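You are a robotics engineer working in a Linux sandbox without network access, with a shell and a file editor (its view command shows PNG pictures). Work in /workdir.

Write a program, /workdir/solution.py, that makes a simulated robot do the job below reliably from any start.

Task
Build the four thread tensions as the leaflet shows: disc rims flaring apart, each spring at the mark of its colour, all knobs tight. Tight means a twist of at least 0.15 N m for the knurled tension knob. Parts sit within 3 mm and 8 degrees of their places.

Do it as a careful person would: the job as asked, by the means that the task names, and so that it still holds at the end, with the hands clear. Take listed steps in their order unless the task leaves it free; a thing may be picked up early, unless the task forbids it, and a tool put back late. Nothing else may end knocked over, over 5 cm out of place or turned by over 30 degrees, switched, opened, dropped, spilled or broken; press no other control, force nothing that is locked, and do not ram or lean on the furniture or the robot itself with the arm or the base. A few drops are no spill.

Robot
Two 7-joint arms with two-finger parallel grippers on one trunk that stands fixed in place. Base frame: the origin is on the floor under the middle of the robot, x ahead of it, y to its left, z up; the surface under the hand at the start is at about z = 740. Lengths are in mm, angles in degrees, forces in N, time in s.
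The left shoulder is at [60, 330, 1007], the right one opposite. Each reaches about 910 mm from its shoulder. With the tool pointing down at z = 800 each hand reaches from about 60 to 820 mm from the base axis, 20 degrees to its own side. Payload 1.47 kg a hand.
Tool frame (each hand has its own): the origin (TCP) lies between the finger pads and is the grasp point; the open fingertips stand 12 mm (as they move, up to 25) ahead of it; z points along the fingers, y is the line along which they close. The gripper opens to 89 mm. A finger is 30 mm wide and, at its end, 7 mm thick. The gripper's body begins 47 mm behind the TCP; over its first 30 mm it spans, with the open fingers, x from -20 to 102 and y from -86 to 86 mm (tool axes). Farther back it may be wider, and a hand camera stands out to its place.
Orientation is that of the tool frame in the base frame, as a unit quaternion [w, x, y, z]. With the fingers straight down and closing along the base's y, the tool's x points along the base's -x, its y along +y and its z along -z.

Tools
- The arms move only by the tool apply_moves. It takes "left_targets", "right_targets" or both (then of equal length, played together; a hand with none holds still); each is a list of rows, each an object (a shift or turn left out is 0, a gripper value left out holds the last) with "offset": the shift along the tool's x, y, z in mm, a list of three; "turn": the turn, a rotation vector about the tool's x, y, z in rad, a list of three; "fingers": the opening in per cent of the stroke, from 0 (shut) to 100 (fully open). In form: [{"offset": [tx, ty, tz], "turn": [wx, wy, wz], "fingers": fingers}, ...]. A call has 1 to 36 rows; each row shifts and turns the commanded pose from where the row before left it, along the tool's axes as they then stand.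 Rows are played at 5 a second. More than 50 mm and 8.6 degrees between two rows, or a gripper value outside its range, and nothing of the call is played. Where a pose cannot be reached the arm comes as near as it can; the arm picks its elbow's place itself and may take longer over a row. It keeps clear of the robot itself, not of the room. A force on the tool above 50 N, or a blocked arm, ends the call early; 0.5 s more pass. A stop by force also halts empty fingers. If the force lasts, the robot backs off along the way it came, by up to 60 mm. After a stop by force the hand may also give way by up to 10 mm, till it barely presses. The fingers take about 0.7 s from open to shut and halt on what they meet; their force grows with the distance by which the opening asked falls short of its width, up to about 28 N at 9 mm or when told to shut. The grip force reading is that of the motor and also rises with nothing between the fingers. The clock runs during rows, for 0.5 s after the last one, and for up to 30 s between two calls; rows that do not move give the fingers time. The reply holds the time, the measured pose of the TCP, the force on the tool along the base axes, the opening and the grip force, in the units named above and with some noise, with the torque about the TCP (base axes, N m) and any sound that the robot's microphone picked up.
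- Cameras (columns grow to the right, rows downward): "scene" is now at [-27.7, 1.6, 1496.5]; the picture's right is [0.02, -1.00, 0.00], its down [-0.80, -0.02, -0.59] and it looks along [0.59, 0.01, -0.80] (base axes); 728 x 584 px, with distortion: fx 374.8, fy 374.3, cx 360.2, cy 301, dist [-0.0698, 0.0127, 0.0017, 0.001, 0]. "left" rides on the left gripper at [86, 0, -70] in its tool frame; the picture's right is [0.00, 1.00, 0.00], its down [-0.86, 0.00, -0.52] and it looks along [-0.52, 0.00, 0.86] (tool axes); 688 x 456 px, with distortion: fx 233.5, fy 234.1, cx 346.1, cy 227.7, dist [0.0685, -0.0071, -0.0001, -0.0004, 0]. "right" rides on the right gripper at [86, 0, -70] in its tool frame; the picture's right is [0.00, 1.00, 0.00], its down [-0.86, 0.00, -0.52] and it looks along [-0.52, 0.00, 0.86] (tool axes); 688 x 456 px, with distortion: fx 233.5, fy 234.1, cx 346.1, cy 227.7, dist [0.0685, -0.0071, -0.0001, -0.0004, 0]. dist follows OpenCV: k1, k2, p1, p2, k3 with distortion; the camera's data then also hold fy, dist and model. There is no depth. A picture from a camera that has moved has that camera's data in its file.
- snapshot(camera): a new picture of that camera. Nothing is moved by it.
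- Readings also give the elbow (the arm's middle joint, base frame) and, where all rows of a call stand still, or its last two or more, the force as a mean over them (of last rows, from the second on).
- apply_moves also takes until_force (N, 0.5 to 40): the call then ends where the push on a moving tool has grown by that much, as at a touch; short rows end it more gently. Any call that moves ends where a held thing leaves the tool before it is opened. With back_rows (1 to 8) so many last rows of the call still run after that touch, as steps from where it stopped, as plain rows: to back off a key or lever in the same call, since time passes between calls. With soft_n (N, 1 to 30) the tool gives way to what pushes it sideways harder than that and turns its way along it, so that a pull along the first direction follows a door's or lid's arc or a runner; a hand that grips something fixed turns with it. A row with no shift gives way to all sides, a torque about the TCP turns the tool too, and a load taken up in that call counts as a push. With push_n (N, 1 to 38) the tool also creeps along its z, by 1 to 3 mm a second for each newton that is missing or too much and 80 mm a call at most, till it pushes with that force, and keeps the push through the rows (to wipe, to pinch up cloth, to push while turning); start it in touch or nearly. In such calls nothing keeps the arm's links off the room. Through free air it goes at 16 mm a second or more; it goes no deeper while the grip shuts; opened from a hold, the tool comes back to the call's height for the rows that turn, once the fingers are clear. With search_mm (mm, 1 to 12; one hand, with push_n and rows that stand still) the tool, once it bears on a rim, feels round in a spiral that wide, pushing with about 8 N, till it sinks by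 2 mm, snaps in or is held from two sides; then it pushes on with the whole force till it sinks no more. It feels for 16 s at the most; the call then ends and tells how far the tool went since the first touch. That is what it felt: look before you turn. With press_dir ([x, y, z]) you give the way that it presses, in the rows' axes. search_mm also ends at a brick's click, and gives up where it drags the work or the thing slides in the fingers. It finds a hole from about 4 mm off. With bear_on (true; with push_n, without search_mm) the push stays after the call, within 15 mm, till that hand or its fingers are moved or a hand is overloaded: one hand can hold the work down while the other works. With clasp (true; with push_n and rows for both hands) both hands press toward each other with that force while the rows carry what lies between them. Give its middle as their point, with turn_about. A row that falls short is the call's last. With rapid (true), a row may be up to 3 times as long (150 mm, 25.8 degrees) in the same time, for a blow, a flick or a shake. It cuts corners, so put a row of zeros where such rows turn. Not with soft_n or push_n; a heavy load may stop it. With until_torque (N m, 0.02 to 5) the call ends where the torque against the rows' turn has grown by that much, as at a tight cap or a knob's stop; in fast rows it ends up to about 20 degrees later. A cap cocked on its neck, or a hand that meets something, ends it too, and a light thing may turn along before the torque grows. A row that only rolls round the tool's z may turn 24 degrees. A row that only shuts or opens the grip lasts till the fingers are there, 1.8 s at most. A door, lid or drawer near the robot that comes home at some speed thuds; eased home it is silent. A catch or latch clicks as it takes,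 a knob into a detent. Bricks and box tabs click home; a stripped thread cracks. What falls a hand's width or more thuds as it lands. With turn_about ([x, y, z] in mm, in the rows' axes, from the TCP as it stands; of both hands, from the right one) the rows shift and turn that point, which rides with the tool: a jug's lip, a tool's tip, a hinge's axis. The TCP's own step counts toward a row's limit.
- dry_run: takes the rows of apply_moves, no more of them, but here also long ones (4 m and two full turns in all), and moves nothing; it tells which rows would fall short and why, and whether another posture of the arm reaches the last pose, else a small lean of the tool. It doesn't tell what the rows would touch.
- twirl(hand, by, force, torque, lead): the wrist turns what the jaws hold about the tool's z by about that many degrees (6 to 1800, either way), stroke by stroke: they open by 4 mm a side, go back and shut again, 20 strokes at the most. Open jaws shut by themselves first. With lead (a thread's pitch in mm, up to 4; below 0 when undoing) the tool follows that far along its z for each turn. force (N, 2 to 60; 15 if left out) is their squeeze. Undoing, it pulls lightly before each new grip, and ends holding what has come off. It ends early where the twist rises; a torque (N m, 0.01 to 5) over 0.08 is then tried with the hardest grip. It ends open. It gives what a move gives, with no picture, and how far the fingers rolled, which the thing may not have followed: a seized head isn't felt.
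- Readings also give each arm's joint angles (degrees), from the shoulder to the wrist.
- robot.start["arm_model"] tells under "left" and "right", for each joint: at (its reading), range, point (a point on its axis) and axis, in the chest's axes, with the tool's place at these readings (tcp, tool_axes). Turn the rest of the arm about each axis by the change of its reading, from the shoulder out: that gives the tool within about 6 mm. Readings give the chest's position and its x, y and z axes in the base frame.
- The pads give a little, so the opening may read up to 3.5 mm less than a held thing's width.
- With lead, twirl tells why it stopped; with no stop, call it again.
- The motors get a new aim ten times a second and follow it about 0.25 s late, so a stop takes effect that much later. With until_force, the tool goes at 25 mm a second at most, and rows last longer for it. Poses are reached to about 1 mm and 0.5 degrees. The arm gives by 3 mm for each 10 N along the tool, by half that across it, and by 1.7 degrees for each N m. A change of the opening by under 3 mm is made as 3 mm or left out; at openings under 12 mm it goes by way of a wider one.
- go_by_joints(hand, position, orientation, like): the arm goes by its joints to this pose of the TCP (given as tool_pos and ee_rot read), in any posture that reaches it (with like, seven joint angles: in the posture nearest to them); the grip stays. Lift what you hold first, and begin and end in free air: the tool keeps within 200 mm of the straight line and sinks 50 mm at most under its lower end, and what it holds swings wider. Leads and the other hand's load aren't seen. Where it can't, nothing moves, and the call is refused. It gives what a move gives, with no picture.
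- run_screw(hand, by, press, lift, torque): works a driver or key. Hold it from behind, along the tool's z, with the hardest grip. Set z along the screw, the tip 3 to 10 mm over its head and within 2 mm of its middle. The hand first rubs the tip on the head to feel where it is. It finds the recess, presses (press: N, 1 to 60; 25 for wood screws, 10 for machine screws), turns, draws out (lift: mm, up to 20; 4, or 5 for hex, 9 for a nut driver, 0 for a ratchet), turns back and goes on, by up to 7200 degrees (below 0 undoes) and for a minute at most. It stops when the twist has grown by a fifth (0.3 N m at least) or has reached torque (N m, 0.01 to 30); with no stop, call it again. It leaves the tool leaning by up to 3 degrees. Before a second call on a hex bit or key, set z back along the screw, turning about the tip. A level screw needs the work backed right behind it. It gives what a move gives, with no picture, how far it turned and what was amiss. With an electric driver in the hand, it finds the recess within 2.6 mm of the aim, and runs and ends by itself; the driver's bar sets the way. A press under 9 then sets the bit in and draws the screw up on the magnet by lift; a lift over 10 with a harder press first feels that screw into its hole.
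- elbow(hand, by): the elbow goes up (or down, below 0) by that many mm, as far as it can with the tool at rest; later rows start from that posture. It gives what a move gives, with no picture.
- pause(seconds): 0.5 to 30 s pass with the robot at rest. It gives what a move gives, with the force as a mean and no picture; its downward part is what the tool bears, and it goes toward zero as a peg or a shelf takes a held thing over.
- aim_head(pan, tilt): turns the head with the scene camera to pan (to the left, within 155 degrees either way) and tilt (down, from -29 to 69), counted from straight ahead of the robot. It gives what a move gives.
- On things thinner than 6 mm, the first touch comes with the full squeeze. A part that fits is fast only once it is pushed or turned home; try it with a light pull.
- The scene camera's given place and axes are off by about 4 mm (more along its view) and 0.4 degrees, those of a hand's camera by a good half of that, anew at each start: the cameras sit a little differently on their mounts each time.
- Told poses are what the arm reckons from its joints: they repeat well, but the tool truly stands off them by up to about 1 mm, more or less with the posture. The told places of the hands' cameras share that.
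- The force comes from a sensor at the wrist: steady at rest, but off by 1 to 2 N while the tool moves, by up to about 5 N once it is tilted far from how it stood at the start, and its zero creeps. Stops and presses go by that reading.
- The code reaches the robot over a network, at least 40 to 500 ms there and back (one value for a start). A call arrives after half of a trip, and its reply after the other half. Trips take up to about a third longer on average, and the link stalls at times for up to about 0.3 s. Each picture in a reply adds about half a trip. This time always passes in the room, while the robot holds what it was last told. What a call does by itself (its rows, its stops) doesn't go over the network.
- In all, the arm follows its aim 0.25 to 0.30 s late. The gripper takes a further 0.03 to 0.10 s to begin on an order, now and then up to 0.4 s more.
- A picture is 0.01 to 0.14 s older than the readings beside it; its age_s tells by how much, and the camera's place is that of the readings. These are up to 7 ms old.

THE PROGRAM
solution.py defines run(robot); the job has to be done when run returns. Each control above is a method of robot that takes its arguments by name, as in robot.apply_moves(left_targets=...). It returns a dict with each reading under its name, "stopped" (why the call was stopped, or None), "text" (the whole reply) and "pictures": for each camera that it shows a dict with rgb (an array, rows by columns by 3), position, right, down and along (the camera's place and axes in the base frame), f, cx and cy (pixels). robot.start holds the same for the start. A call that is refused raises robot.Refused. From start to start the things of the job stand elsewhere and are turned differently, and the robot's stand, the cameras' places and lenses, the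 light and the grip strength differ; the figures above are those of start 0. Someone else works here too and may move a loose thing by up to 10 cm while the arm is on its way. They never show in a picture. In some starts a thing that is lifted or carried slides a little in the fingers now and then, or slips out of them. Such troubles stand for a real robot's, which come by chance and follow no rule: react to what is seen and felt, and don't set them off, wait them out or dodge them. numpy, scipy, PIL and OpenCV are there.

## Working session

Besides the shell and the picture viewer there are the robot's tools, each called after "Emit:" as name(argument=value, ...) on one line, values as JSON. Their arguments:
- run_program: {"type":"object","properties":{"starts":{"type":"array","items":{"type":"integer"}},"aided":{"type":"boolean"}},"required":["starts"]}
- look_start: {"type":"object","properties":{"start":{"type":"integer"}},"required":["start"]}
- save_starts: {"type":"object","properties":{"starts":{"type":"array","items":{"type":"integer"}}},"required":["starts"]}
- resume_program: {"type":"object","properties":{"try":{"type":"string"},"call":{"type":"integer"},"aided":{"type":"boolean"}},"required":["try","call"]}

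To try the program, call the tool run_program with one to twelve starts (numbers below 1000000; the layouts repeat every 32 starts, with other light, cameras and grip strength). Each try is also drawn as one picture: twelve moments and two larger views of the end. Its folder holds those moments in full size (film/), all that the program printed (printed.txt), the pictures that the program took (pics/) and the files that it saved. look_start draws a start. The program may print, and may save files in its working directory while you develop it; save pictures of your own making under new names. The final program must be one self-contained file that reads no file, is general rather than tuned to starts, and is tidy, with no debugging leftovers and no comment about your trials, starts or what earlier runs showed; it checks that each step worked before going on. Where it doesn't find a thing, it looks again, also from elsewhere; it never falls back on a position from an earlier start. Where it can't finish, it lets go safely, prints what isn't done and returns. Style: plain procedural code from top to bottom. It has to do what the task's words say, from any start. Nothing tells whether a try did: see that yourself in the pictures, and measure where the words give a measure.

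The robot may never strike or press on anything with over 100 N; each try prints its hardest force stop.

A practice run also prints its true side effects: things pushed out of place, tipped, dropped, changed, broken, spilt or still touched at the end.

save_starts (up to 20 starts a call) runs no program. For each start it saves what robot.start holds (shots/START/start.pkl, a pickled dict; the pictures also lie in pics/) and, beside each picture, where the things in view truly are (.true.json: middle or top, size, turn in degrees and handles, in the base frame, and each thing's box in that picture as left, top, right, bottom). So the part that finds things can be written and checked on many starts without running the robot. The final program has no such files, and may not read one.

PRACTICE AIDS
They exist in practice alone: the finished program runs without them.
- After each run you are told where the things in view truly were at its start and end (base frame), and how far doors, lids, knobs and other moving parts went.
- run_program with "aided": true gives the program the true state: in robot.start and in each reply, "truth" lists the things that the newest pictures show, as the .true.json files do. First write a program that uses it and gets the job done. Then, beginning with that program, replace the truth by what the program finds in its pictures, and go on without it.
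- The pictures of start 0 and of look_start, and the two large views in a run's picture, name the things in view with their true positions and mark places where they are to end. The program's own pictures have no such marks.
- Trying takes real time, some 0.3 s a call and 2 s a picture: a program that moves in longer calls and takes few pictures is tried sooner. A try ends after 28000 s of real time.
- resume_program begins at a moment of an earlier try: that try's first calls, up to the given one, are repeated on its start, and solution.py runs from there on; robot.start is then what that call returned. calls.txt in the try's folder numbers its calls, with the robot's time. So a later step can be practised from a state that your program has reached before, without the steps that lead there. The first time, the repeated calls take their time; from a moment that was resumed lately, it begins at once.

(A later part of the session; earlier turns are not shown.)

View /workdir/v/m1.png

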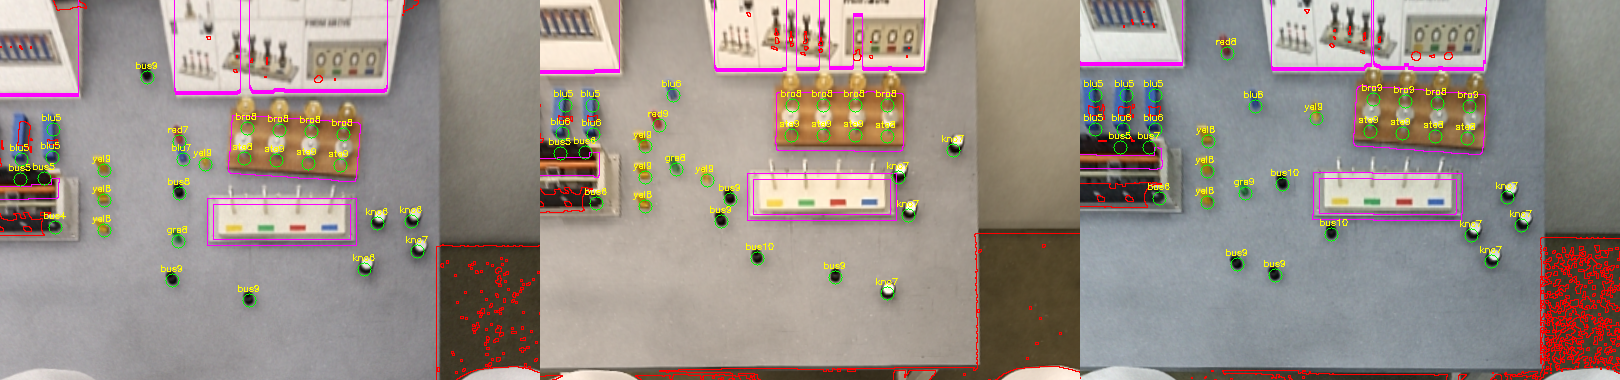

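```bash
cd /workdir && wc -l src/*.py && cat src/1_head.py src/2_pics.py
```

```text
   81 src/1_head.py
  353 src/2_pics.py
   72 src/3_grip.py
  152 src/4_move.py
  133 src/5_survey.py
  353 src/6_work.py
   92 src/9_dev.py
 1236 total
"""Builds the four thread tensions: bush, steel disc, brass disc, spring and knob on each stud.

Lengths are in mm and places in the base frame. A part's place is the middle of its underside.
"""
import itertools

import cv2
import numpy as np
from scipy import ndimage
from scipy.optimize import least_squares, minimize
from scipy.spatial.transform import Rotation

# The bench and the kit.
TABLE = 740.0
PANEL_TOP = TABLE + 18
STUD_TOP = PANEL_TOP + 60
RACK_SEAT = TABLE + 36
STUD_PITCH = 62.0
STUD_BEHIND_MARK = 30.0
MARK_SIZE = (12.0, 32.0)
THREAD_LEAD = 1.25
TIGHT = 0.22
LAYERS = ('bush', 'steel', 'brass', 'spring', 'knob')
HUES = {'yellow': 44.0, 'green': 130.0, 'red': 2.0, 'blue': 223.0}
SIZE = {'bush': (20.0, 16.0), 'steel': (34.0, 4.0), 'brass': (34.0, 4.0),
        'spring': (15.0, 24.0), 'knob': (27.4, 20.0)}
DISCS = ('steel', 'brass')
BODY = {'bush': (10.0, 0.3, 15.7), 'steel': (17.0, 0.0, 1.3), 'brass': (17.0, 2.7, 4.0),
        'spring': (7.5, 0.8, 23.2), 'knob': (13.5, 6.0, 19.5)}
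CAP_RADIUS = 10.5
BORE = {'bush': (4.75, 0.5, 15.5), 'steel': (5.1, 0.0, 4.0), 'brass': (5.1, 0.0, 4.0), 'spring': (5.4, 1.0, 23.0)}
BENCH = (230.0, 980.0, -500.0, 520.0)
ROOM = (100.0, 1120.0, -660.0, 680.0)
CELL = 2.0

# The robot.
HANDS = ('left', 'right')
SIDE = {'left': 1.0, 'right': -1.0}
STROKE = 88.8
WRIST_BACK = 247.0
WRIST_REACH = 628.0
TRAVEL = TABLE + 150
FRONT = 620.0
SQUEEZE = 9.0
UP = np.array([0.0, 0.0, 1.0])

state = {}


class Trouble(Exception):
    """Something that keeps the job from being finished."""


def layer_of(kind):
    """Springs go by their colours, all other parts by the name of their layer."""
    return 'spring' if kind in HUES else kind


def level(angle):
    """The level unit vector at this heading in degrees."""
    return np.array([np.cos(np.radians(angle)), np.sin(np.radians(angle)), 0.0])


def heading(vector):
    return np.degrees(np.arctan2(vector[1], vector[0]))


def unit(vectors):
    return vectors / np.maximum(np.linalg.norm(vectors, axis=-1, keepdims=True), 1e-9)


def apart(a, b):
    """The distance of two places as seen from above."""
    return np.linalg.norm((np.asarray(a) - b)[..., :2], axis=-1)


def turned(degrees):
    """The matrix of a rotation vector given in degrees."""
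    return Rotation.from_rotvec(np.radians(degrees)).as_matrix()


# ---------------------------------------------------------------- pictures

def remounted(pic, mount):
    """The picture with its camera shifted and turned in the camera's own axes."""
    return dict(pic, eye=pic['told_eye'] + mount[:3] @ pic['told_axes'],
                axes=turned(mount[3:]) @ pic['told_axes'])


def project(pic, points):
    """The pixels (column, row) at which these points show."""
    seen = (points - pic['eye']) @ pic['axes'].T
    depth = np.maximum(seen[..., 2], 1.0)
    x, y = np.clip(seen[..., 0] / depth, -2, 2), np.clip(seen[..., 1] / depth, -2, 2)
    k1, k2, p1, p2, k3 = pic['dist']
    r2 = x * x + y * y
    gain = 1 + r2 * (k1 + r2 * (k2 + r2 * k3))
    return np.stack([pic['cx'] + pic['f'] * (x * gain + 2 * p1 * x * y + p2 * (r2 + 2 * x * x)),
                     pic['cy'] + pic['fy'] * (y * gain + 2 * p2 * x * y + p1 * (r2 + 2 * y * y))], -1)


def sample(image, pixels):
    """The image's values at these pixels, zero outside it."""
    if image.ndim == 3:
        return np.stack([sample(image[..., k], pixels) for k in range(image.shape[2])], -1)
    return ndimage.map_coordinates(image, [pixels[..., 1], pixels[..., 0]], order=1)


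def pixel_size(pic, point):
    return np.linalg.norm(point - pic['eye']) / pic['f']


def grid(region, z, step):
    """Points on a level grid over the region (x from, x to, y from, y to)."""
    x, y = np.meshgrid(np.arange(region[0], region[1], step),
                       np.arange(region[2], region[3], step), indexing='ij')
    return np.stack([x, y, np.full_like(x, z)], -1)


def around(place, reach):
    return place[0] - reach, place[0] + reach + 0.01, place[1] - reach, place[1] + reach + 0.01


def prepared(raw, mount, fingers=None):
    """A picture ready for measuring: colours scaled by the bench's grey, the fingers masked out.

    fingers is the TCP's place, the tool's axes and the opening, for a hand's camera.
    """
    u, _, v = np.linalg.svd(np.array([raw['right'], raw['down'], raw['along']], float))
    pic = {key: raw[key] for key in ('f', 'fy', 'cx', 'cy', 'dist')}
    pic = remounted(dict(pic, told_eye=np.array(raw['position'], float), told_axes=u @ v), mount)
    rgb = np.asarray(raw['rgb'], np.float32)
    free = np.ones(rgb.shape[:2], np.uint8)
    if fingers:
        pic['tcp'], axes, gap = fingers
        for low, high in finger_boxes(gap):
            corners = np.array(list(itertools.product(*zip(low - 1.5, high + 1.5))))
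            hull = cv2.convexHull(project(pic, pic['tcp'] + corners @ axes.T).astype(np.int32))
            cv2.fillConvexPoly(free, hull, 0)
    pic['free'] = free.astype(np.float32)
    pixels = project(pic, grid((300, 780, -250, 380), TABLE, 8))
    bench = sample(rgb, pixels)[sample(pic['free'], pixels) > 0.99]
    bench = bench[(np.ptp(bench, axis=1) < 0.25 * bench.max(1)) & (bench.max(1) > 50)]
    if len(bench) > 20:
        bench = bench[bench.sum(1) <= np.percentile(bench.sum(1), 75)]
    pic['rgb'] = rgb / (np.median(bench, 0) if len(bench) else np.float32(140))
    pic['hue'], pic['sat'], pic['value'] = cv2.split(cv2.cvtColor(pic['rgb'], cv2.COLOR_RGB2HSV))
    pic['likeness'] = {}
    return pic


def ramp(values, zero, one):
    return np.clip((values - zero) / (one - zero), 0, 1)


def likeness(pic, kind):
    """For each pixel, from 0 to 1, how much it looks like that kind of surface."""
    if kind not in pic['likeness']:
        sat, value = pic['sat'], pic['value']
        if kind == 'bush':
            like = ramp(value, 0.7, 0.4) * ramp(sat * value, 0.2, 0.12)
        elif kind == 'knob':
            like = ramp(value, 0.45, 1.2) * ramp(sat, 0.45, 0.3)
        elif kind == 'steel':
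            like = ramp(sat, 0.4, 0.25) * ramp(value, 0.3, 0.5)
        else:
            hue, width = {'brass': (47, 17), 'yellow': (47, 17), 'wood': (24, 13)}.get(kind) or (HUES[kind], 24)
            off = np.abs((pic['hue'] - hue + 180) % 360 - 180)
            width = {'red': 15, 'green': 35}.get(kind, width)
            pale, full = (0.13, 0.35) if kind == 'green' else (0.2, 0.5)
            like = ramp(off, width, width - 5) * ramp(sat, pale, full) * ramp(sat * value, 0.04, 0.1)
        pic['likeness'][kind] = like * pic['free']
    return pic['likeness'][kind]


def pixel_normals(pic, points, normals, tangents):
    """Unit vectors in the picture that stand square on an edge and point outward."""
    pixels = project(pic, points)
    along = unit(project(pic, points + 0.1 * tangents) - pixels)
    across = along[..., ::-1] * [1, -1]
    outward = np.sum(across * (project(pic, points + 0.1 * normals) - pixels), -1, keepdims=True)
    return across * np.where(outward < 0, -1, 1)


def edges_along(pic, lines):
    """Reads rows of pixels that run from inside a thing out over a plain background.

    Gives for each row where the outermost edge lies (from -1 to 1), whether it is a clear one,
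    and the colours inside and outside.
    """
    profile = sample(pic['rgb'], lines)
    inside, outside = profile[:, :3].mean(1), profile[:, -3:].mean(1)
    change = np.linalg.norm(profile - outside[:, None], axis=2)
    half, steps = change.max(1) / 2, lines.shape[1] - 1
    last = np.minimum(steps - np.argmax(change[:, ::-1] >= half[:, None], axis=1), steps - 1)
    before, after = np.take_along_axis(change, np.stack([last, last + 1], 1), 1).T
    offset = 2 * (last + (before - half) / np.maximum(before - after, 1e-6)) / steps - 1
    clear = (sample(pic['free'], lines).min(1) > 0.99) & (np.abs(offset) < 0.7) & (half > 0.07)
    return offset, clear & (change[:, -1] < 0.3 * half), inside, outside


# ---------------------------------------------------------------- the panel

def on_panel(panel, points):
    """Points given from the middle of the row of marks (behind, left, up), in the base frame."""
    return panel[:3] + np.asarray(points, float) @ turned([0, 0, panel[3]]).T


def mark_place(index):
    return np.array([0.0, (1.5 - index) * STUD_PITCH, 0.0])


def stud_top(panel, index):
    return on_panel(panel, mark_place(index) + [STUD_BEHIND_MARK, 0, STUD_TOP - PANEL_TOP])


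def find_marks(pic, region):
    """The row of four colour marks: the panel (x, y, z, turn) and its colours from the left."""
    step = 1.5
    points = grid(region, PANEL_TOP, step)
    pixels = project(pic, points)
    patches = []
    for colour in HUES:
        mask = (sample(likeness(pic, colour), pixels) > 0.5).astype(np.uint8)
        count, labels, stats, _ = cv2.connectedComponentsWithStats(mask)
        patches.append([(points[labels == k].mean(0), colour) for k in range(1, count)
                        if 150 < stats[k, cv2.CC_STAT_AREA] * step ** 2 < 750])
    best, found = 6.0, None
    for row in itertools.product(*patches):
        row = sorted(row, key=lambda patch: -patch[0][1])
        places = np.array([place for place, _ in row])
        panel = np.append(places.mean(0), heading(places[0] - places[3]) - 90)
        misfit = apart(places, on_panel(panel, [mark_place(k) for k in range(4)])).max()
        if misfit < best:
            best, found = misfit, (panel, [colour for _, colour in row])
    return found


def mark_edges(pic, panel, colours):
    """Where the marks' edges show: points on the panel, their pixels and the edges' normals."""
    points, normals, names = [], [], []
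    for index, colour in enumerate(colours):
        for axis, sign in itertools.product((0, 1), (-1, 1)):
            half, other = MARK_SIZE[axis] / 2, MARK_SIZE[1 - axis] / 2
            for along in np.arange(3 - other, other - 2.9, 1.5):
                points.append(mark_place(index) + sign * half * np.eye(3)[axis] + along * np.eye(3)[1 - axis])
                normals.append(sign * np.eye(3)[axis])
                names.append(colour)
    points, normals, names = np.array(points), np.array(normals), np.array(names)
    steps = np.linspace(-3, 3, 31)
    pixels = project(pic, on_panel(panel, points[:, None] + normals[:, None] * steps[:, None]))
    offset, good, inside, outside = edges_along(pic, pixels)
    good &= (outside.min(1) > 0.8) & (np.ptp(outside, axis=1) < 0.33 * outside.max(1))
    good &= np.linalg.norm(inside - outside, axis=1) > 0.4
    for colour in colours:
        good &= (names != colour) | (sample(likeness(pic, colour), pixels[:, 2]) > 0.4)
    points, normals, offset = points[good], normals[good], 3 * offset[good]
    outward = normals @ turned([0, 0, panel[3]]).T
    seen = on_panel(panel, points + normals * offset[:, None])
    return points, project(pic, seen), pixel_normals(pic, seen, outward, np.cross(UP, outward))


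def edge_misses(pic, panel, edges):
    points, pixels, normals = edges
    return np.sum((project(pic, on_panel(panel, points)) - pixels) * normals, -1)


def fit_mount(pairs, panel, colours):
    """The error in a hand camera's mount and the panel's place, from near and far views of the marks.

    The arm's own error depends on its posture, so each pair of views may see the panel a little shifted.
    """
    views = [(pic, number) for number, pair in enumerate(pairs) for pic in pair]
    start = np.r_[np.zeros(6), panel, np.zeros(3 * len(pairs))]
    spread = np.r_[2, 2, 3, 0.2, 0.2, 0.2, 30, 30, 0.7, 5, np.full(3 * len(pairs), 0.5)]
    marks = [mark_place(k) for k in range(4)]
    rows = [(pic, find_marks(pic, around(panel, 170))) for pic, _ in views]
    rows = [(pic, project(pic, on_panel(row[0], marks))) for pic, row in rows if row and row[1] == colours]
    if len(rows) < 3:
        return None

    def scenes(x):
        return [(remounted(pic, x[:6]), x[6:10] + np.append(x[10:].reshape(-1, 3)[k], 0)) for pic, k in views]

    def rough(x):
        misses = [project(remounted(pic, x[:6]), on_panel(x[6:10], marks)) - pixels for pic, pixels in rows]
        return np.r_[np.ravel(misses), (x - start) / spread]

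    def fine(x):
        misses = [edge_misses(*scene, found) for scene, found in zip(scenes(x), edges)]
        return np.r_[np.concatenate(misses), (x - start) / spread / 2]

    x = least_squares(rough, start, loss='soft_l1').x
    for _ in range(3):
        edges = [mark_edges(*scene, colours) for scene in scenes(x)]
        x = least_squares(fine, x, loss='soft_l1', f_scale=0.7).x
    misses = fine(x)[:-len(x)]
    return (x[:6], x[6:10]) if len(misses) > 300 and np.median(np.abs(misses)) < 0.5 else None


def refit_panel(pic, panel, colours):
    """The panel as this picture shows it, which takes out the arm's own error in this posture."""
    spread = np.array([2.0, 2.0, 1.5, 0.4])
    x = panel
    for _ in range(3):
        edges = mark_edges(pic, x, colours)
        if len(edges[0]) < 30:
            return None
        x = least_squares(lambda x: np.r_[edge_misses(pic, x, edges), (x - panel) / spread],
                          x, loss='soft_l1', f_scale=0.5).x
    return x


# ---------------------------------------------------------------- loose parts

def edge_model(kind, place, eye, axis, shape):
    """A part's edges as seen from the eye: points from its place, outward normals and tangents.

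    shape is 'cap' for a knob's pale cap, 'outline' for the outline alone, 'all' for the edges within it too.
    """
    radius, low, high = (CAP_RADIUS, 20.0, 20.0) if shape == 'cap' else BODY[layer_of(kind)]
    above = (eye - place) @ axis
    toward = eye - place - above * axis + 1e-6
    angles = np.radians(np.arange(-177.5, 180, 5))
    radial = np.cos(angles)[:, None] * unit(toward) + np.sin(angles)[:, None] * np.cross(axis, unit(toward))
    flank = np.arccos(min(1.0, radius / np.linalg.norm(toward)))
    near = np.abs(angles) < flank
    edges = []

    def add(size, height, which, normals):
        edges.append((size * radial[which] + height * axis, normals[which], np.cross(axis, radial[which])))

    ends = [(high, 1, above > high), (low, -1, above < low)]
    for height, sign, facing in ends:
        add(radius, height, near ^ facing, radial if facing else np.tile(sign * axis, (len(radial), 1)))
    count = int(0.35 * (high - low) * flank * np.linalg.norm(toward) / np.linalg.norm(eye - place))
    for side in radial[[np.argmin(np.abs(angles - flank)), np.argmin(np.abs(angles + flank))]]:
        heights = np.linspace(low, high, count + 2)[1:-1, None]
        edges.append((radius * side + heights * axis, np.tile(side, (count, 1)), np.tile(axis, (count, 1))))
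    for height, sign, facing in ends if shape == 'all' else ():
        every_other = np.arange(len(radial)) % 2 == 0
        if facing and kind == 'knob' and sign > 0:
            add(CAP_RADIUS, 20.0, np.ones_like(near), radial)
        elif facing and kind != 'knob':
            bore, *mouths = BORE[layer_of(kind)]
            back, front = mouths[::sign]
            sight = eye - place - back * axis - bore * radial
            through = bore * radial + (front - back) * (sight / (sight @ axis)[:, None] - axis)
            add(bore, front, every_other, radial)
            add(bore, back, every_other & (np.linalg.norm(through, axis=1) < bore - 0.6), radial)
            add(radius, height, near & (kind == 'bush'), radial)
    return [np.concatenate(column) for column in zip(*edges)]


def edge_pixels(pic, kind, places, axis, shape):
    """For each place, the pixels of the part's edges; and the outward normals of those edges."""
    middle = places.reshape(-1, 3).mean(0)
    points, normals, tangents = edge_model(kind, middle, pic['eye'], axis, shape)
    return project(pic, places[..., None, :] + points), pixel_normals(pic, middle + points, normals, tangents)


def contrast(pic, kind, places, axis=UP):
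    """For each place, how much more the inside of the part's outline looks like it than the outside."""
    by_cap = kind == 'knob' and axis[2] > 0.9
    pixels, across = edge_pixels(pic, kind, places, axis, 'cap' if by_cap else 'outline')
    size = pixel_size(pic, places.reshape(-1, 3).mean(0))
    pixels, across = pixels[..., ::2, :], across[::2]
    inward, outward = (max(1.5 / size, 1), 1.6 / size) if by_cap else (max(1.1 / size, 1), max(1.4 / size, 1.2))
    like = likeness(pic, 'bush' if kind == 'knob' and not by_cap else kind)
    return np.mean(sample(like, pixels - inward * across) - sample(like, pixels + outward * across), -1)


def edginess(pic, kind, places, axis=UP, shape='outline'):
    """For each place, from about 0 to 1, how much of the part's edges the picture shows."""
    pixels, across = edge_pixels(pic, kind, places, axis, shape)
    step = np.linalg.norm(sample(pic['rgb'], pixels + 0.8 * across) - sample(pic['rgb'], pixels - 0.8 * across), axis=-1)
    return 0.2 + np.sum((step / (step + 0.4) - 0.2) * sample(pic['free'], pixels), -1) / 90


def best_place(pic, kind, near, reach):
    """The best place for such a part within reach of a guess, and its contrast there."""
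    for reach, step in ((reach, 1.5), (1.5, 0.5)):
        places = grid(around(near, reach), near[2], step).reshape(-1, 3)
        scores = contrast(pic, kind, places)
        near = places[np.argmax(scores)]
    return near, scores.max()


def sightings(pic, kind, region):
    """Places in the region where a part of this kind seems to stand, each with its contrast."""
    width, height = SIZE[layer_of(kind)]
    foot = RACK_SEAT if kind in DISCS else TABLE
    step = 2.0
    points = grid(region, foot + (height if kind == 'knob' else height / 2), step)
    pixels = project(pic, points)
    like = sample(likeness(pic, kind), pixels)
    if kind == 'knob':
        dark = ndimage.gaussian_filter(sample(likeness(pic, 'bush'), pixels), 10 / step)
        like = ramp(like, 0.6, 1) * ramp(dark, 0.05, 0.15)
    if kind == 'steel':
        like = like * ramp(ndimage.gaussian_filter(sample(likeness(pic, 'wood'), pixels), 16 / step), 0.1, 0.25)
    blob = ndimage.gaussian_filter(like, 0.25 * width / step) - ndimage.gaussian_filter(like, 0.8 * width / step)
    peaks = (blob == ndimage.maximum_filter(blob, int(width / step))) & (blob > 0.15)
    found = []
    for point in points[peaks]:
        place, score = best_place(pic, kind, np.r_[point[:2], foot], 7.5)
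        if score > 0.33:
            found.append((place, score))
    found.sort(key=lambda sighting: -sighting[1])
    return [(place, score) for k, (place, score) in enumerate(found)
            if all(apart(place, other) > width for other, _ in found[:k])]


def fit_outline(pics, kind, place, axis, shifts, pivots=(), shape='outline'):
    """Moves a part along the shifts and turns it about the pivots until its outline lies on edges.

    Gives its place, its axis and the strength of those edges.
    """
    half = SIZE[layer_of(kind)][1] / 2
    shifts, pivots = np.reshape(shifts, (-1, 3)), np.reshape(pivots, (-1, 3))

    def posed(x):
        along = turned(6 * x[len(shifts):] @ pivots) @ axis
        return place + x[:len(shifts)] @ shifts + half * (axis - along), along

    def weakness(x):
        return 0.002 * x @ x - np.mean([edginess(pic, kind, *posed(x), shape) for pic in pics])

    count = len(shifts) + len(pivots)
    first = np.vstack([np.zeros(count), 0.6 * np.eye(count)]) - 0.15
    found = minimize(weakness, first[0], method='Nelder-Mead',
                     options={'initial_simplex': first, 'xatol': 0.03, 'fatol': 1e-3})
    return (*posed(found.x), -found.fun)
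```

```bash
cd /workdir && cat src/3_grip.py src/4_move.py src/5_survey.py
```

```text
# ---------------------------------------------------------------- the gripper and its room

def fingertip(gap):
    """How far the fingertips stand ahead of the TCP at this opening."""
    return np.interp(gap, [0, 13, 22, 34, 45, 65, STROKE], [24.5, 25.2, 25.1, 24.7, 23.5, 20, 12.4])


def finger_boxes(gap):
    """Both fingers as boxes (low corner, high corner) in the tool frame."""
    tip, half = fingertip(gap), gap / 2
    boxes = []
    for wide, thick, front, back in ((15, 7.5, 0, 18), (15, 13, 18, 40), (17, 19, 40, 52), (20, 36, 52, 64)):
        boxes.append(([-wide, half, tip - back], [wide, half + thick, tip - front]))
        boxes.append(([-wide, -half - thick, tip - back], [wide, -half, tip - front]))
    boxes.append(([-20, -half - 52, -75], [20, half + 52, min(tip - 62, -42)]))
    return np.array(boxes, float)



def gripper_points(gap):
    """Points all over the fingers, the gripper's body, its camera and the wrist, in the tool frame."""
    body = [([0, -27, -100], [102, 27, -47]), ([-40, -62, -160], [40, 62, -70]), ([-50, -50, -280], [50, 50, -160])]
    points = []
    for low, high in [*finger_boxes(gap), *np.array(body, float)]:
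        counts = np.ceil((high - low) / np.interp(high[2], [-70, -15], [14, 4])).astype(int) + 1
        block = np.stack(np.meshgrid(*map(np.linspace, low, high, counts)), -1).reshape(-1, 3)
        points.append(block[np.any((block == low) | (block == high), axis=1)])
    return np.concatenate(points)


def cells(points):
    """The cells of the room's map in which these points lie."""
    rows = np.clip(np.rint((points[..., 0] - ROOM[0]) / CELL), 0, (ROOM[1] - ROOM[0]) / CELL - 1)
    columns = np.clip(np.rint((points[..., 1] - ROOM[2]) / CELL), 0, (ROOM[3] - ROOM[2]) / CELL - 1)
    return rows.astype(int), columns.astype(int)


def widened(heights, margin):
    size = 2 * int(round(margin / CELL)) + 1
    return cv2.dilate(heights, cv2.getStructuringElement(cv2.MORPH_ELLIPSE, (size, size)))


def seat_height(layers):
    """The height of a stack of so many layers."""
    return PANEL_TOP + sum(SIZE[layer][1] for layer in LAYERS[:layers])


def skyline(but_part=None, but_stud=None):
    """A map of how high things stand on the bench, without one part or one stud."""
    posts = [(place, 8, RACK_SEAT + 7) for place in state['pins']]
    for part in state['parts']:
        width, height = SIZE[layer_of(part['kind'])]
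        if part is not but_part:
            posts.append((part['place'], width / 2, part['place'][2] + height))
    for index, built in enumerate(state['built']):
        stud = stud_top(state['panel']['scene'], index)
        guide = on_panel(state['panel']['scene'], mark_place(index) + [STUD_BEHIND_MARK + 22, -24, 0])
        posts.append((guide, 5, PANEL_TOP + 19))
        posts += [(stud, SIZE[LAYERS[k]][0] / 2, seat_height(k + 1)) for k in range(built)]
        if index != but_stud:
            posts.append((stud, 4, STUD_TOP))
    heights = np.full_like(state['ground'], TABLE)
    for place, radius, top in sorted(posts, key=lambda post: post[2]):
        row, column = cells(place)
        cv2.circle(heights, (int(column), int(row)), int(np.ceil(radius / CELL)), float(top), -1)
    return np.maximum(heights, state['ground'])


def clearance(heights, points):
    """How far the lowest of these points stays above the things under it."""
    return np.min(points[..., 2] - heights[cells(points)], -1)


# ---------------------------------------------------------------- moving

def command(name, **arguments):
    state['reply'] = getattr(state['robot'], name)(**arguments)
    return state['reply']


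def reading(hand, name):
    return state['reply'][f'{hand}_{name}']


def tool_pose(hand):
    w, x, y, z = reading(hand, 'ee_rot')
    return np.array(reading(hand, 'tool_pos'), float), Rotation.from_quat([x, y, z, w]).as_matrix()


def look(camera):
    raw = state['robot'].snapshot(camera=camera)['pictures'][camera]
    fingers = (*tool_pose(camera), reading(camera, 'finger_gap')) if camera in HANDS else None
    return prepared(raw, state['mount'][camera], fingers)


def shoulder(hand):
    return np.array([60.0, 330.0 * SIDE[hand], 1007.0])


def outward(hand, position):
    return heading(position - shoulder(hand))


def stretch(hand, position, axes):
    """How far from the shoulder the wrist has to be for this pose of the tool."""
    back = position - WRIST_BACK * axes[:, 2] - shoulder(hand)
    along = back @ axes[:, 2]
    return np.hypot(along, np.linalg.norm(back - along * axes[:, 2]) - 76)


def axes_of(angles):
    """The tool's axes from its lean (a level rotation vector) and the heading of its camera side."""
    return turned([angles[0], angles[1], 0]) @ turned([0, 0, angles[2]]) @ np.diag([1.0, -1, -1])


def angles_of(axes, near):
    """The reverse of axes_of, with the heading as near as can be to a given one."""
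    lean = unit(np.cross(-UP, axes[:, 2])) * np.degrees(np.arccos(np.clip(-axes[2, 2], -1, 1)))
    return np.array([lean[0], lean[1], near + (heading(turned(-lean) @ axes[:, 0]) - near + 180) % 360 - 180])


def tool_axes(yaw, tilt, roll=0.0):
    """The fingers tilted from straight down toward the heading yaw; without roll the camera is on that side."""
    return axes_of([*(tilt * level(yaw - 90))[:2], yaw + roll])


def glide(hand, *poses, step=45.0, gap=None, settle=2, **guard):
    """Moves the tool in straight lines through poses (position, axes). Tells whether it got there."""
    position, axes = tool_pose(hand)
    angles = angles_of(axes, outward(hand, position) + SIDE[hand] * reading(hand, 'joint angles')[6])
    rows = []
    for goal, goal_axes in poses:
        goal_angles = angles_of(goal_axes, outward(hand, goal))
        count = int(max(np.linalg.norm(goal - position) / step, np.linalg.norm(goal_angles - angles) / 7.5)) + 1
        for point, angles in zip(np.linspace(position, goal, count + 1)[1:],
                                 np.linspace(angles, goal_angles, count + 1)[1:]):
            rows.append({'offset': (axes.T @ (point - position)).tolist(),
                         'turn': Rotation.from_matrix(axes.T @ axes_of(angles)).as_rotvec().tolist()})
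            position, axes = point, axes_of(angles)
    rows += [{'offset': [0, 0, 0]} for _ in range(settle)]
    if gap is not None:
        rows[0]['fingers'] = 100 * gap / STROKE
    for first in range(0, len(rows), 36):
        if command('apply_moves', **{f'{hand}_targets': rows[first:first + 36]}, **guard)['stopped']:
            return False
    return True


def set_fingers(hand, gap):
    command('apply_moves', **{f'{hand}_targets': [{'fingers': 100 * gap / STROKE}]})
    return reading(hand, 'finger_gap')


def rise(hand, height=TRAVEL, step=25.0):
    position, axes = tool_pose(hand)
    if position[2] < height - 1:
        glide(hand, (np.r_[position[:2], height], axes), step=step)


def lower(hand, height, force, step=0.8):
    """Lowers the tool to that height or until it bears; a stop counts only if it gets no further."""
    for _ in range(8):
        position, axes = tool_pose(hand)
        if glide(hand, (np.r_[position[:2], height], axes), step=step, settle=1, until_force=force):
            return True
        if position[2] - tool_pose(hand)[0][2] < 0.8:
            break
    return False


def is_at(hand, goal, goal_axes, within):
    position, axes = tool_pose(hand)
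    return np.linalg.norm(position - goal) < within and np.trace(axes.T @ goal_axes) > 2.998


def in_the_open(position):
    """The nearest place that is high over the work and well in front of the leaflets."""
    return np.array([min(position[0], FRONT), position[1], max(position[2], TRAVEL + 25)])


def swing(hand, goal, axes):
    """Takes the arm by its joints to this pose, which brings its elbow up and unwinds its wrist."""
    x, y, z, w = Rotation.from_matrix(axes).as_quat()
    out = outward(hand, goal - WRIST_BACK * axes[:, 2])
    like = [-SIDE[hand] * out, 0, 0, 120, 0, 45, SIDE[hand] * (angles_of(axes, out)[2] - out)]
    try:
        command('go_by_joints', hand=hand, position=goal.tolist(), orientation=[w, x, y, z], like=like)
    except state['robot'].Refused:
        return False
    return is_at(hand, goal, axes, 10)


def cross_over(hand, goal, goal_axes, gap=None):
    """Goes to a pose at travelling height or above, keeping in front of the leaflets. Tells whether it arrived."""
    rise(hand)
    position, axes = tool_pose(hand)
    wound = abs(reading(hand, 'joint angles')[2]) > 60
    if wound or apart(position, goal) > 100 or np.trace(axes.T @ goal_axes) < 2.7:
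        glide(hand, (in_the_open(position), axes))
        if not swing(hand, in_the_open(goal), goal_axes):
            glide(hand, (np.r_[in_the_open(goal)[:2], goal[2]], goal_axes))
    glide(hand, (goal, goal_axes), gap=gap)
    if apart(tool_pose(hand)[0], goal) > 3:
        glide(hand, (goal + 4 * UP, goal_axes), (goal, goal_axes))
    return is_at(hand, goal, goal_axes, 6)


def travel(hand, goal, goal_axes, gap=None):
    """Takes the tool up, over and down to a pose, with the other hand out of the way. Tells whether it arrived."""
    for other in state['working'] - {hand}:
        park(other)
    state['working'] = {hand}
    above = np.r_[goal[:2], max(goal[2], TRAVEL)]
    if not cross_over(hand, above, goal_axes, gap):
        clear = np.array([430.0, 100.0 * SIDE[hand], 1000.0])
        cross_over(hand, clear, tool_axes(outward(hand, clear), 0))
        if not cross_over(hand, above, goal_axes, gap):
            return False
    return goal[2] >= TRAVEL or glide(hand, (goal, goal_axes), step=20, until_force=8)


def park(hand):
    cross_over(hand, np.array([400.0, 480.0 * SIDE[hand], 990.0]), tool_axes(0, 0))
    state['working'] -= {hand}

# ---------------------------------------------------------------- looking round

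def panel_area(points, margin=0.0):
    """Which of the points lie over the panel's base plate."""
    panel = state['panel']['scene']
    local = (points - panel[:3]) @ turned([0, 0, panel[3]])
    return (np.abs(local[..., 0] - 25) < 48 + margin) & (np.abs(local[..., 1]) < 150 + margin)


def is_behind(pic, place, top, foot, radius):
    """Whether a column with this top, foot height and radius stands between the camera and the place."""
    heights = np.linspace(foot, top[2], 12)[:, None]
    sight = place + (pic['eye'] - place) * (heights - place[2]) / (pic['eye'][2] - place[2])
    return apart(sight, top).min() < radius


def is_hidden(pic, part, discs=()):
    """Whether a stack on the panel or one of these discs stands between the camera and the part."""
    middle = part['place'] + UP * SIZE[layer_of(part['kind'])][1] / 2
    stacks = [np.r_[stud_top(state['panel']['scene'], index)[:2], seat_height(built)]
              for index, built in enumerate(state['built']) if built]
    return (any(is_behind(pic, middle, top, PANEL_TOP, 22) for top in stacks)
            or any(is_behind(pic, middle, disc['place'] + 4 * UP, disc['place'][2], 22) for disc in discs))


def map_ground(pic):
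    """Maps the leaflets as slopes, and the panel and the rack as slabs."""
    points = grid(ROOM, TABLE, CELL)
    pixels = project(pic, points)
    ground = np.full(points.shape[:2], TABLE, np.float32)
    ground[panel_area(points)] = TABLE + 6
    ground[panel_area(points, -12)] = PANEL_TOP
    wood = (sample(likeness(pic, 'wood'), project(pic, points + 10 * UP)) > 0.4).astype(np.uint8)
    wood = cv2.morphologyEx(wood, cv2.MORPH_OPEN, np.ones((5, 5), np.uint8))
    wood = cv2.morphologyEx(wood, cv2.MORPH_CLOSE, np.ones((25, 25), np.uint8)) > 0
    ground[wood & ~panel_area(points)] = TABLE + 11
    value = sample(pic['value'], pixels)
    paper = (value > 1.17) & (value > 1.12 * np.roll(value, 8, axis=0)) & (sample(pic['sat'], pixels) < 0.3)
    paper &= (points[..., 0] > state['panel']['scene'][0] + 170) & (ground == TABLE)
    paper = cv2.morphologyEx(paper.astype(np.uint8), cv2.MORPH_OPEN, np.ones((2, 22), np.uint8))
    behind = np.cumsum(np.maximum.accumulate(paper, axis=0), axis=0) * CELL
    state['ground'] = np.maximum(ground, TABLE + np.minimum(behind * np.tan(np.radians(60)), 270)).astype(np.float32)
    state['wood'] = wood


def map_clutter(pic):
    """Maps whatever else shows on the bench, as being about as high as a hand is wide."""
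    points = grid(ROOM, TABLE + 15, CELL)
    pixels = project(pic, points)
    odd = (sample(likeness(pic, 'bush'), pixels) > 0.6) | (sample(pic['sat'], pixels) > 0.35)
    odd &= ~panel_area(points, 10) & (widened(state['wood'].astype(np.uint8), 24) == 0)
    for part in state['parts']:
        odd &= apart(points, part['place']) > SIZE[layer_of(part['kind'])][0] / 2 + 16
    odd = cv2.morphologyEx(odd.astype(np.uint8), cv2.MORPH_OPEN, np.ones((2, 2), np.uint8))
    state['clutter'] = (TABLE + 45.0 * odd).astype(np.float32)


def loose_parts(pic, region):
    """The loose parts that the picture shows in this region, each as kind, place and score."""
    found = []
    for kind in ('knob', 'brass', 'steel', *HUES, 'bush'):
        for place, score in sightings(pic, kind, region):
            part = {'kind': kind, 'place': place, 'score': score}
            discs = [other for other in found if other['kind'] in DISCS]
            if kind in DISCS:
                likely = state['wood'][cells(place)] and score > 0.5 and all(apart(place, d['place']) > 45 for d in discs)
            else:
                likely = state['ground'][cells(place)] == TABLE and score > 0.42
            likely = likely and not panel_area(place) and not is_hidden(pic, part, discs)
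            if likely and all(apart(place, other['place']) > 22 for other in found):
                found.append(part)
    return found


def is_same(part, other):
    return part['kind'] == other['kind'] and apart(part['place'], other['place']) < 10


def find_panel():
    """Finds the panel with the head's camera, which turns to other views if need be."""
    for pan, tilt in ((0, 52), (-12, 45), (12, 58), (0, 40)):
        command('aim_head', pan=pan, tilt=tilt)
        found = find_marks(look('scene'), BENCH)
        if found:
            state['panel'] = {'scene': found[0]}
            state['colours'] = found[1]
            return
    raise Trouble('the panel with its colour marks is not to be seen')


def calibrate(hand):
    """Views the marks from several sides to learn how the hand's camera sits and where the panel is."""
    middle = state['panel']['scene'][:3]
    pairs = []
    for rolls in ((-125, -40, 40, 125), (85, 0, -85)):
        for roll in rolls:
            for tilt in range(10, 50, 5):
                axes = tool_axes(outward(hand, middle), tilt, roll)
                near = middle - axes @ [55, 0, 135]
                near[2] = max(near[2], TRAVEL)
                far = near - axes @ [0, 0, 140]
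                if max(stretch(hand, near, axes), stretch(hand, far, axes)) < WRIST_REACH - 10:
                    pairs.append([])
                    for position in (near, far) if len(pairs) % 2 else (far, near):
                        travel(hand, position, axes, gap=STROKE)
                        pairs[-1].append(look(hand))
                    break
        found = fit_mount(pairs, state['panel']['scene'], state['colours'])
        if found:
            state['mount'][hand], state['panel'][hand] = found
            return
    raise Trouble(f'the {hand} camera does not show the colour marks well enough')


def survey():
    """With the hands out of the way, notes from the head's camera what stands where."""
    for hand in list(state['working']):
        park(hand)
    pic = look('scene')
    panel = np.mean([state['panel'][hand] for hand in HANDS], 0)
    seen = find_marks(pic, around(panel, 170))
    if seen:
        state['mount']['scene'][:3] += pic['told_axes'] @ np.r_[(panel - seen[0])[:2], 0]
        pic = remounted(pic, state['mount']['scene'])
    state['panel']['scene'] = panel
    map_ground(pic)
    hidden = [part for part in state['parts'] if is_hidden(pic, part)]
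    state['parts'] = hidden + [part for part in loose_parts(pic, BENCH)
                               if not any(is_same(part, other) for other in state['refuted'])]
    state['pins'] = state['pins'] or [part['place'] for part in state['parts'] if part['kind'] in DISCS]
    map_clutter(pic)
```

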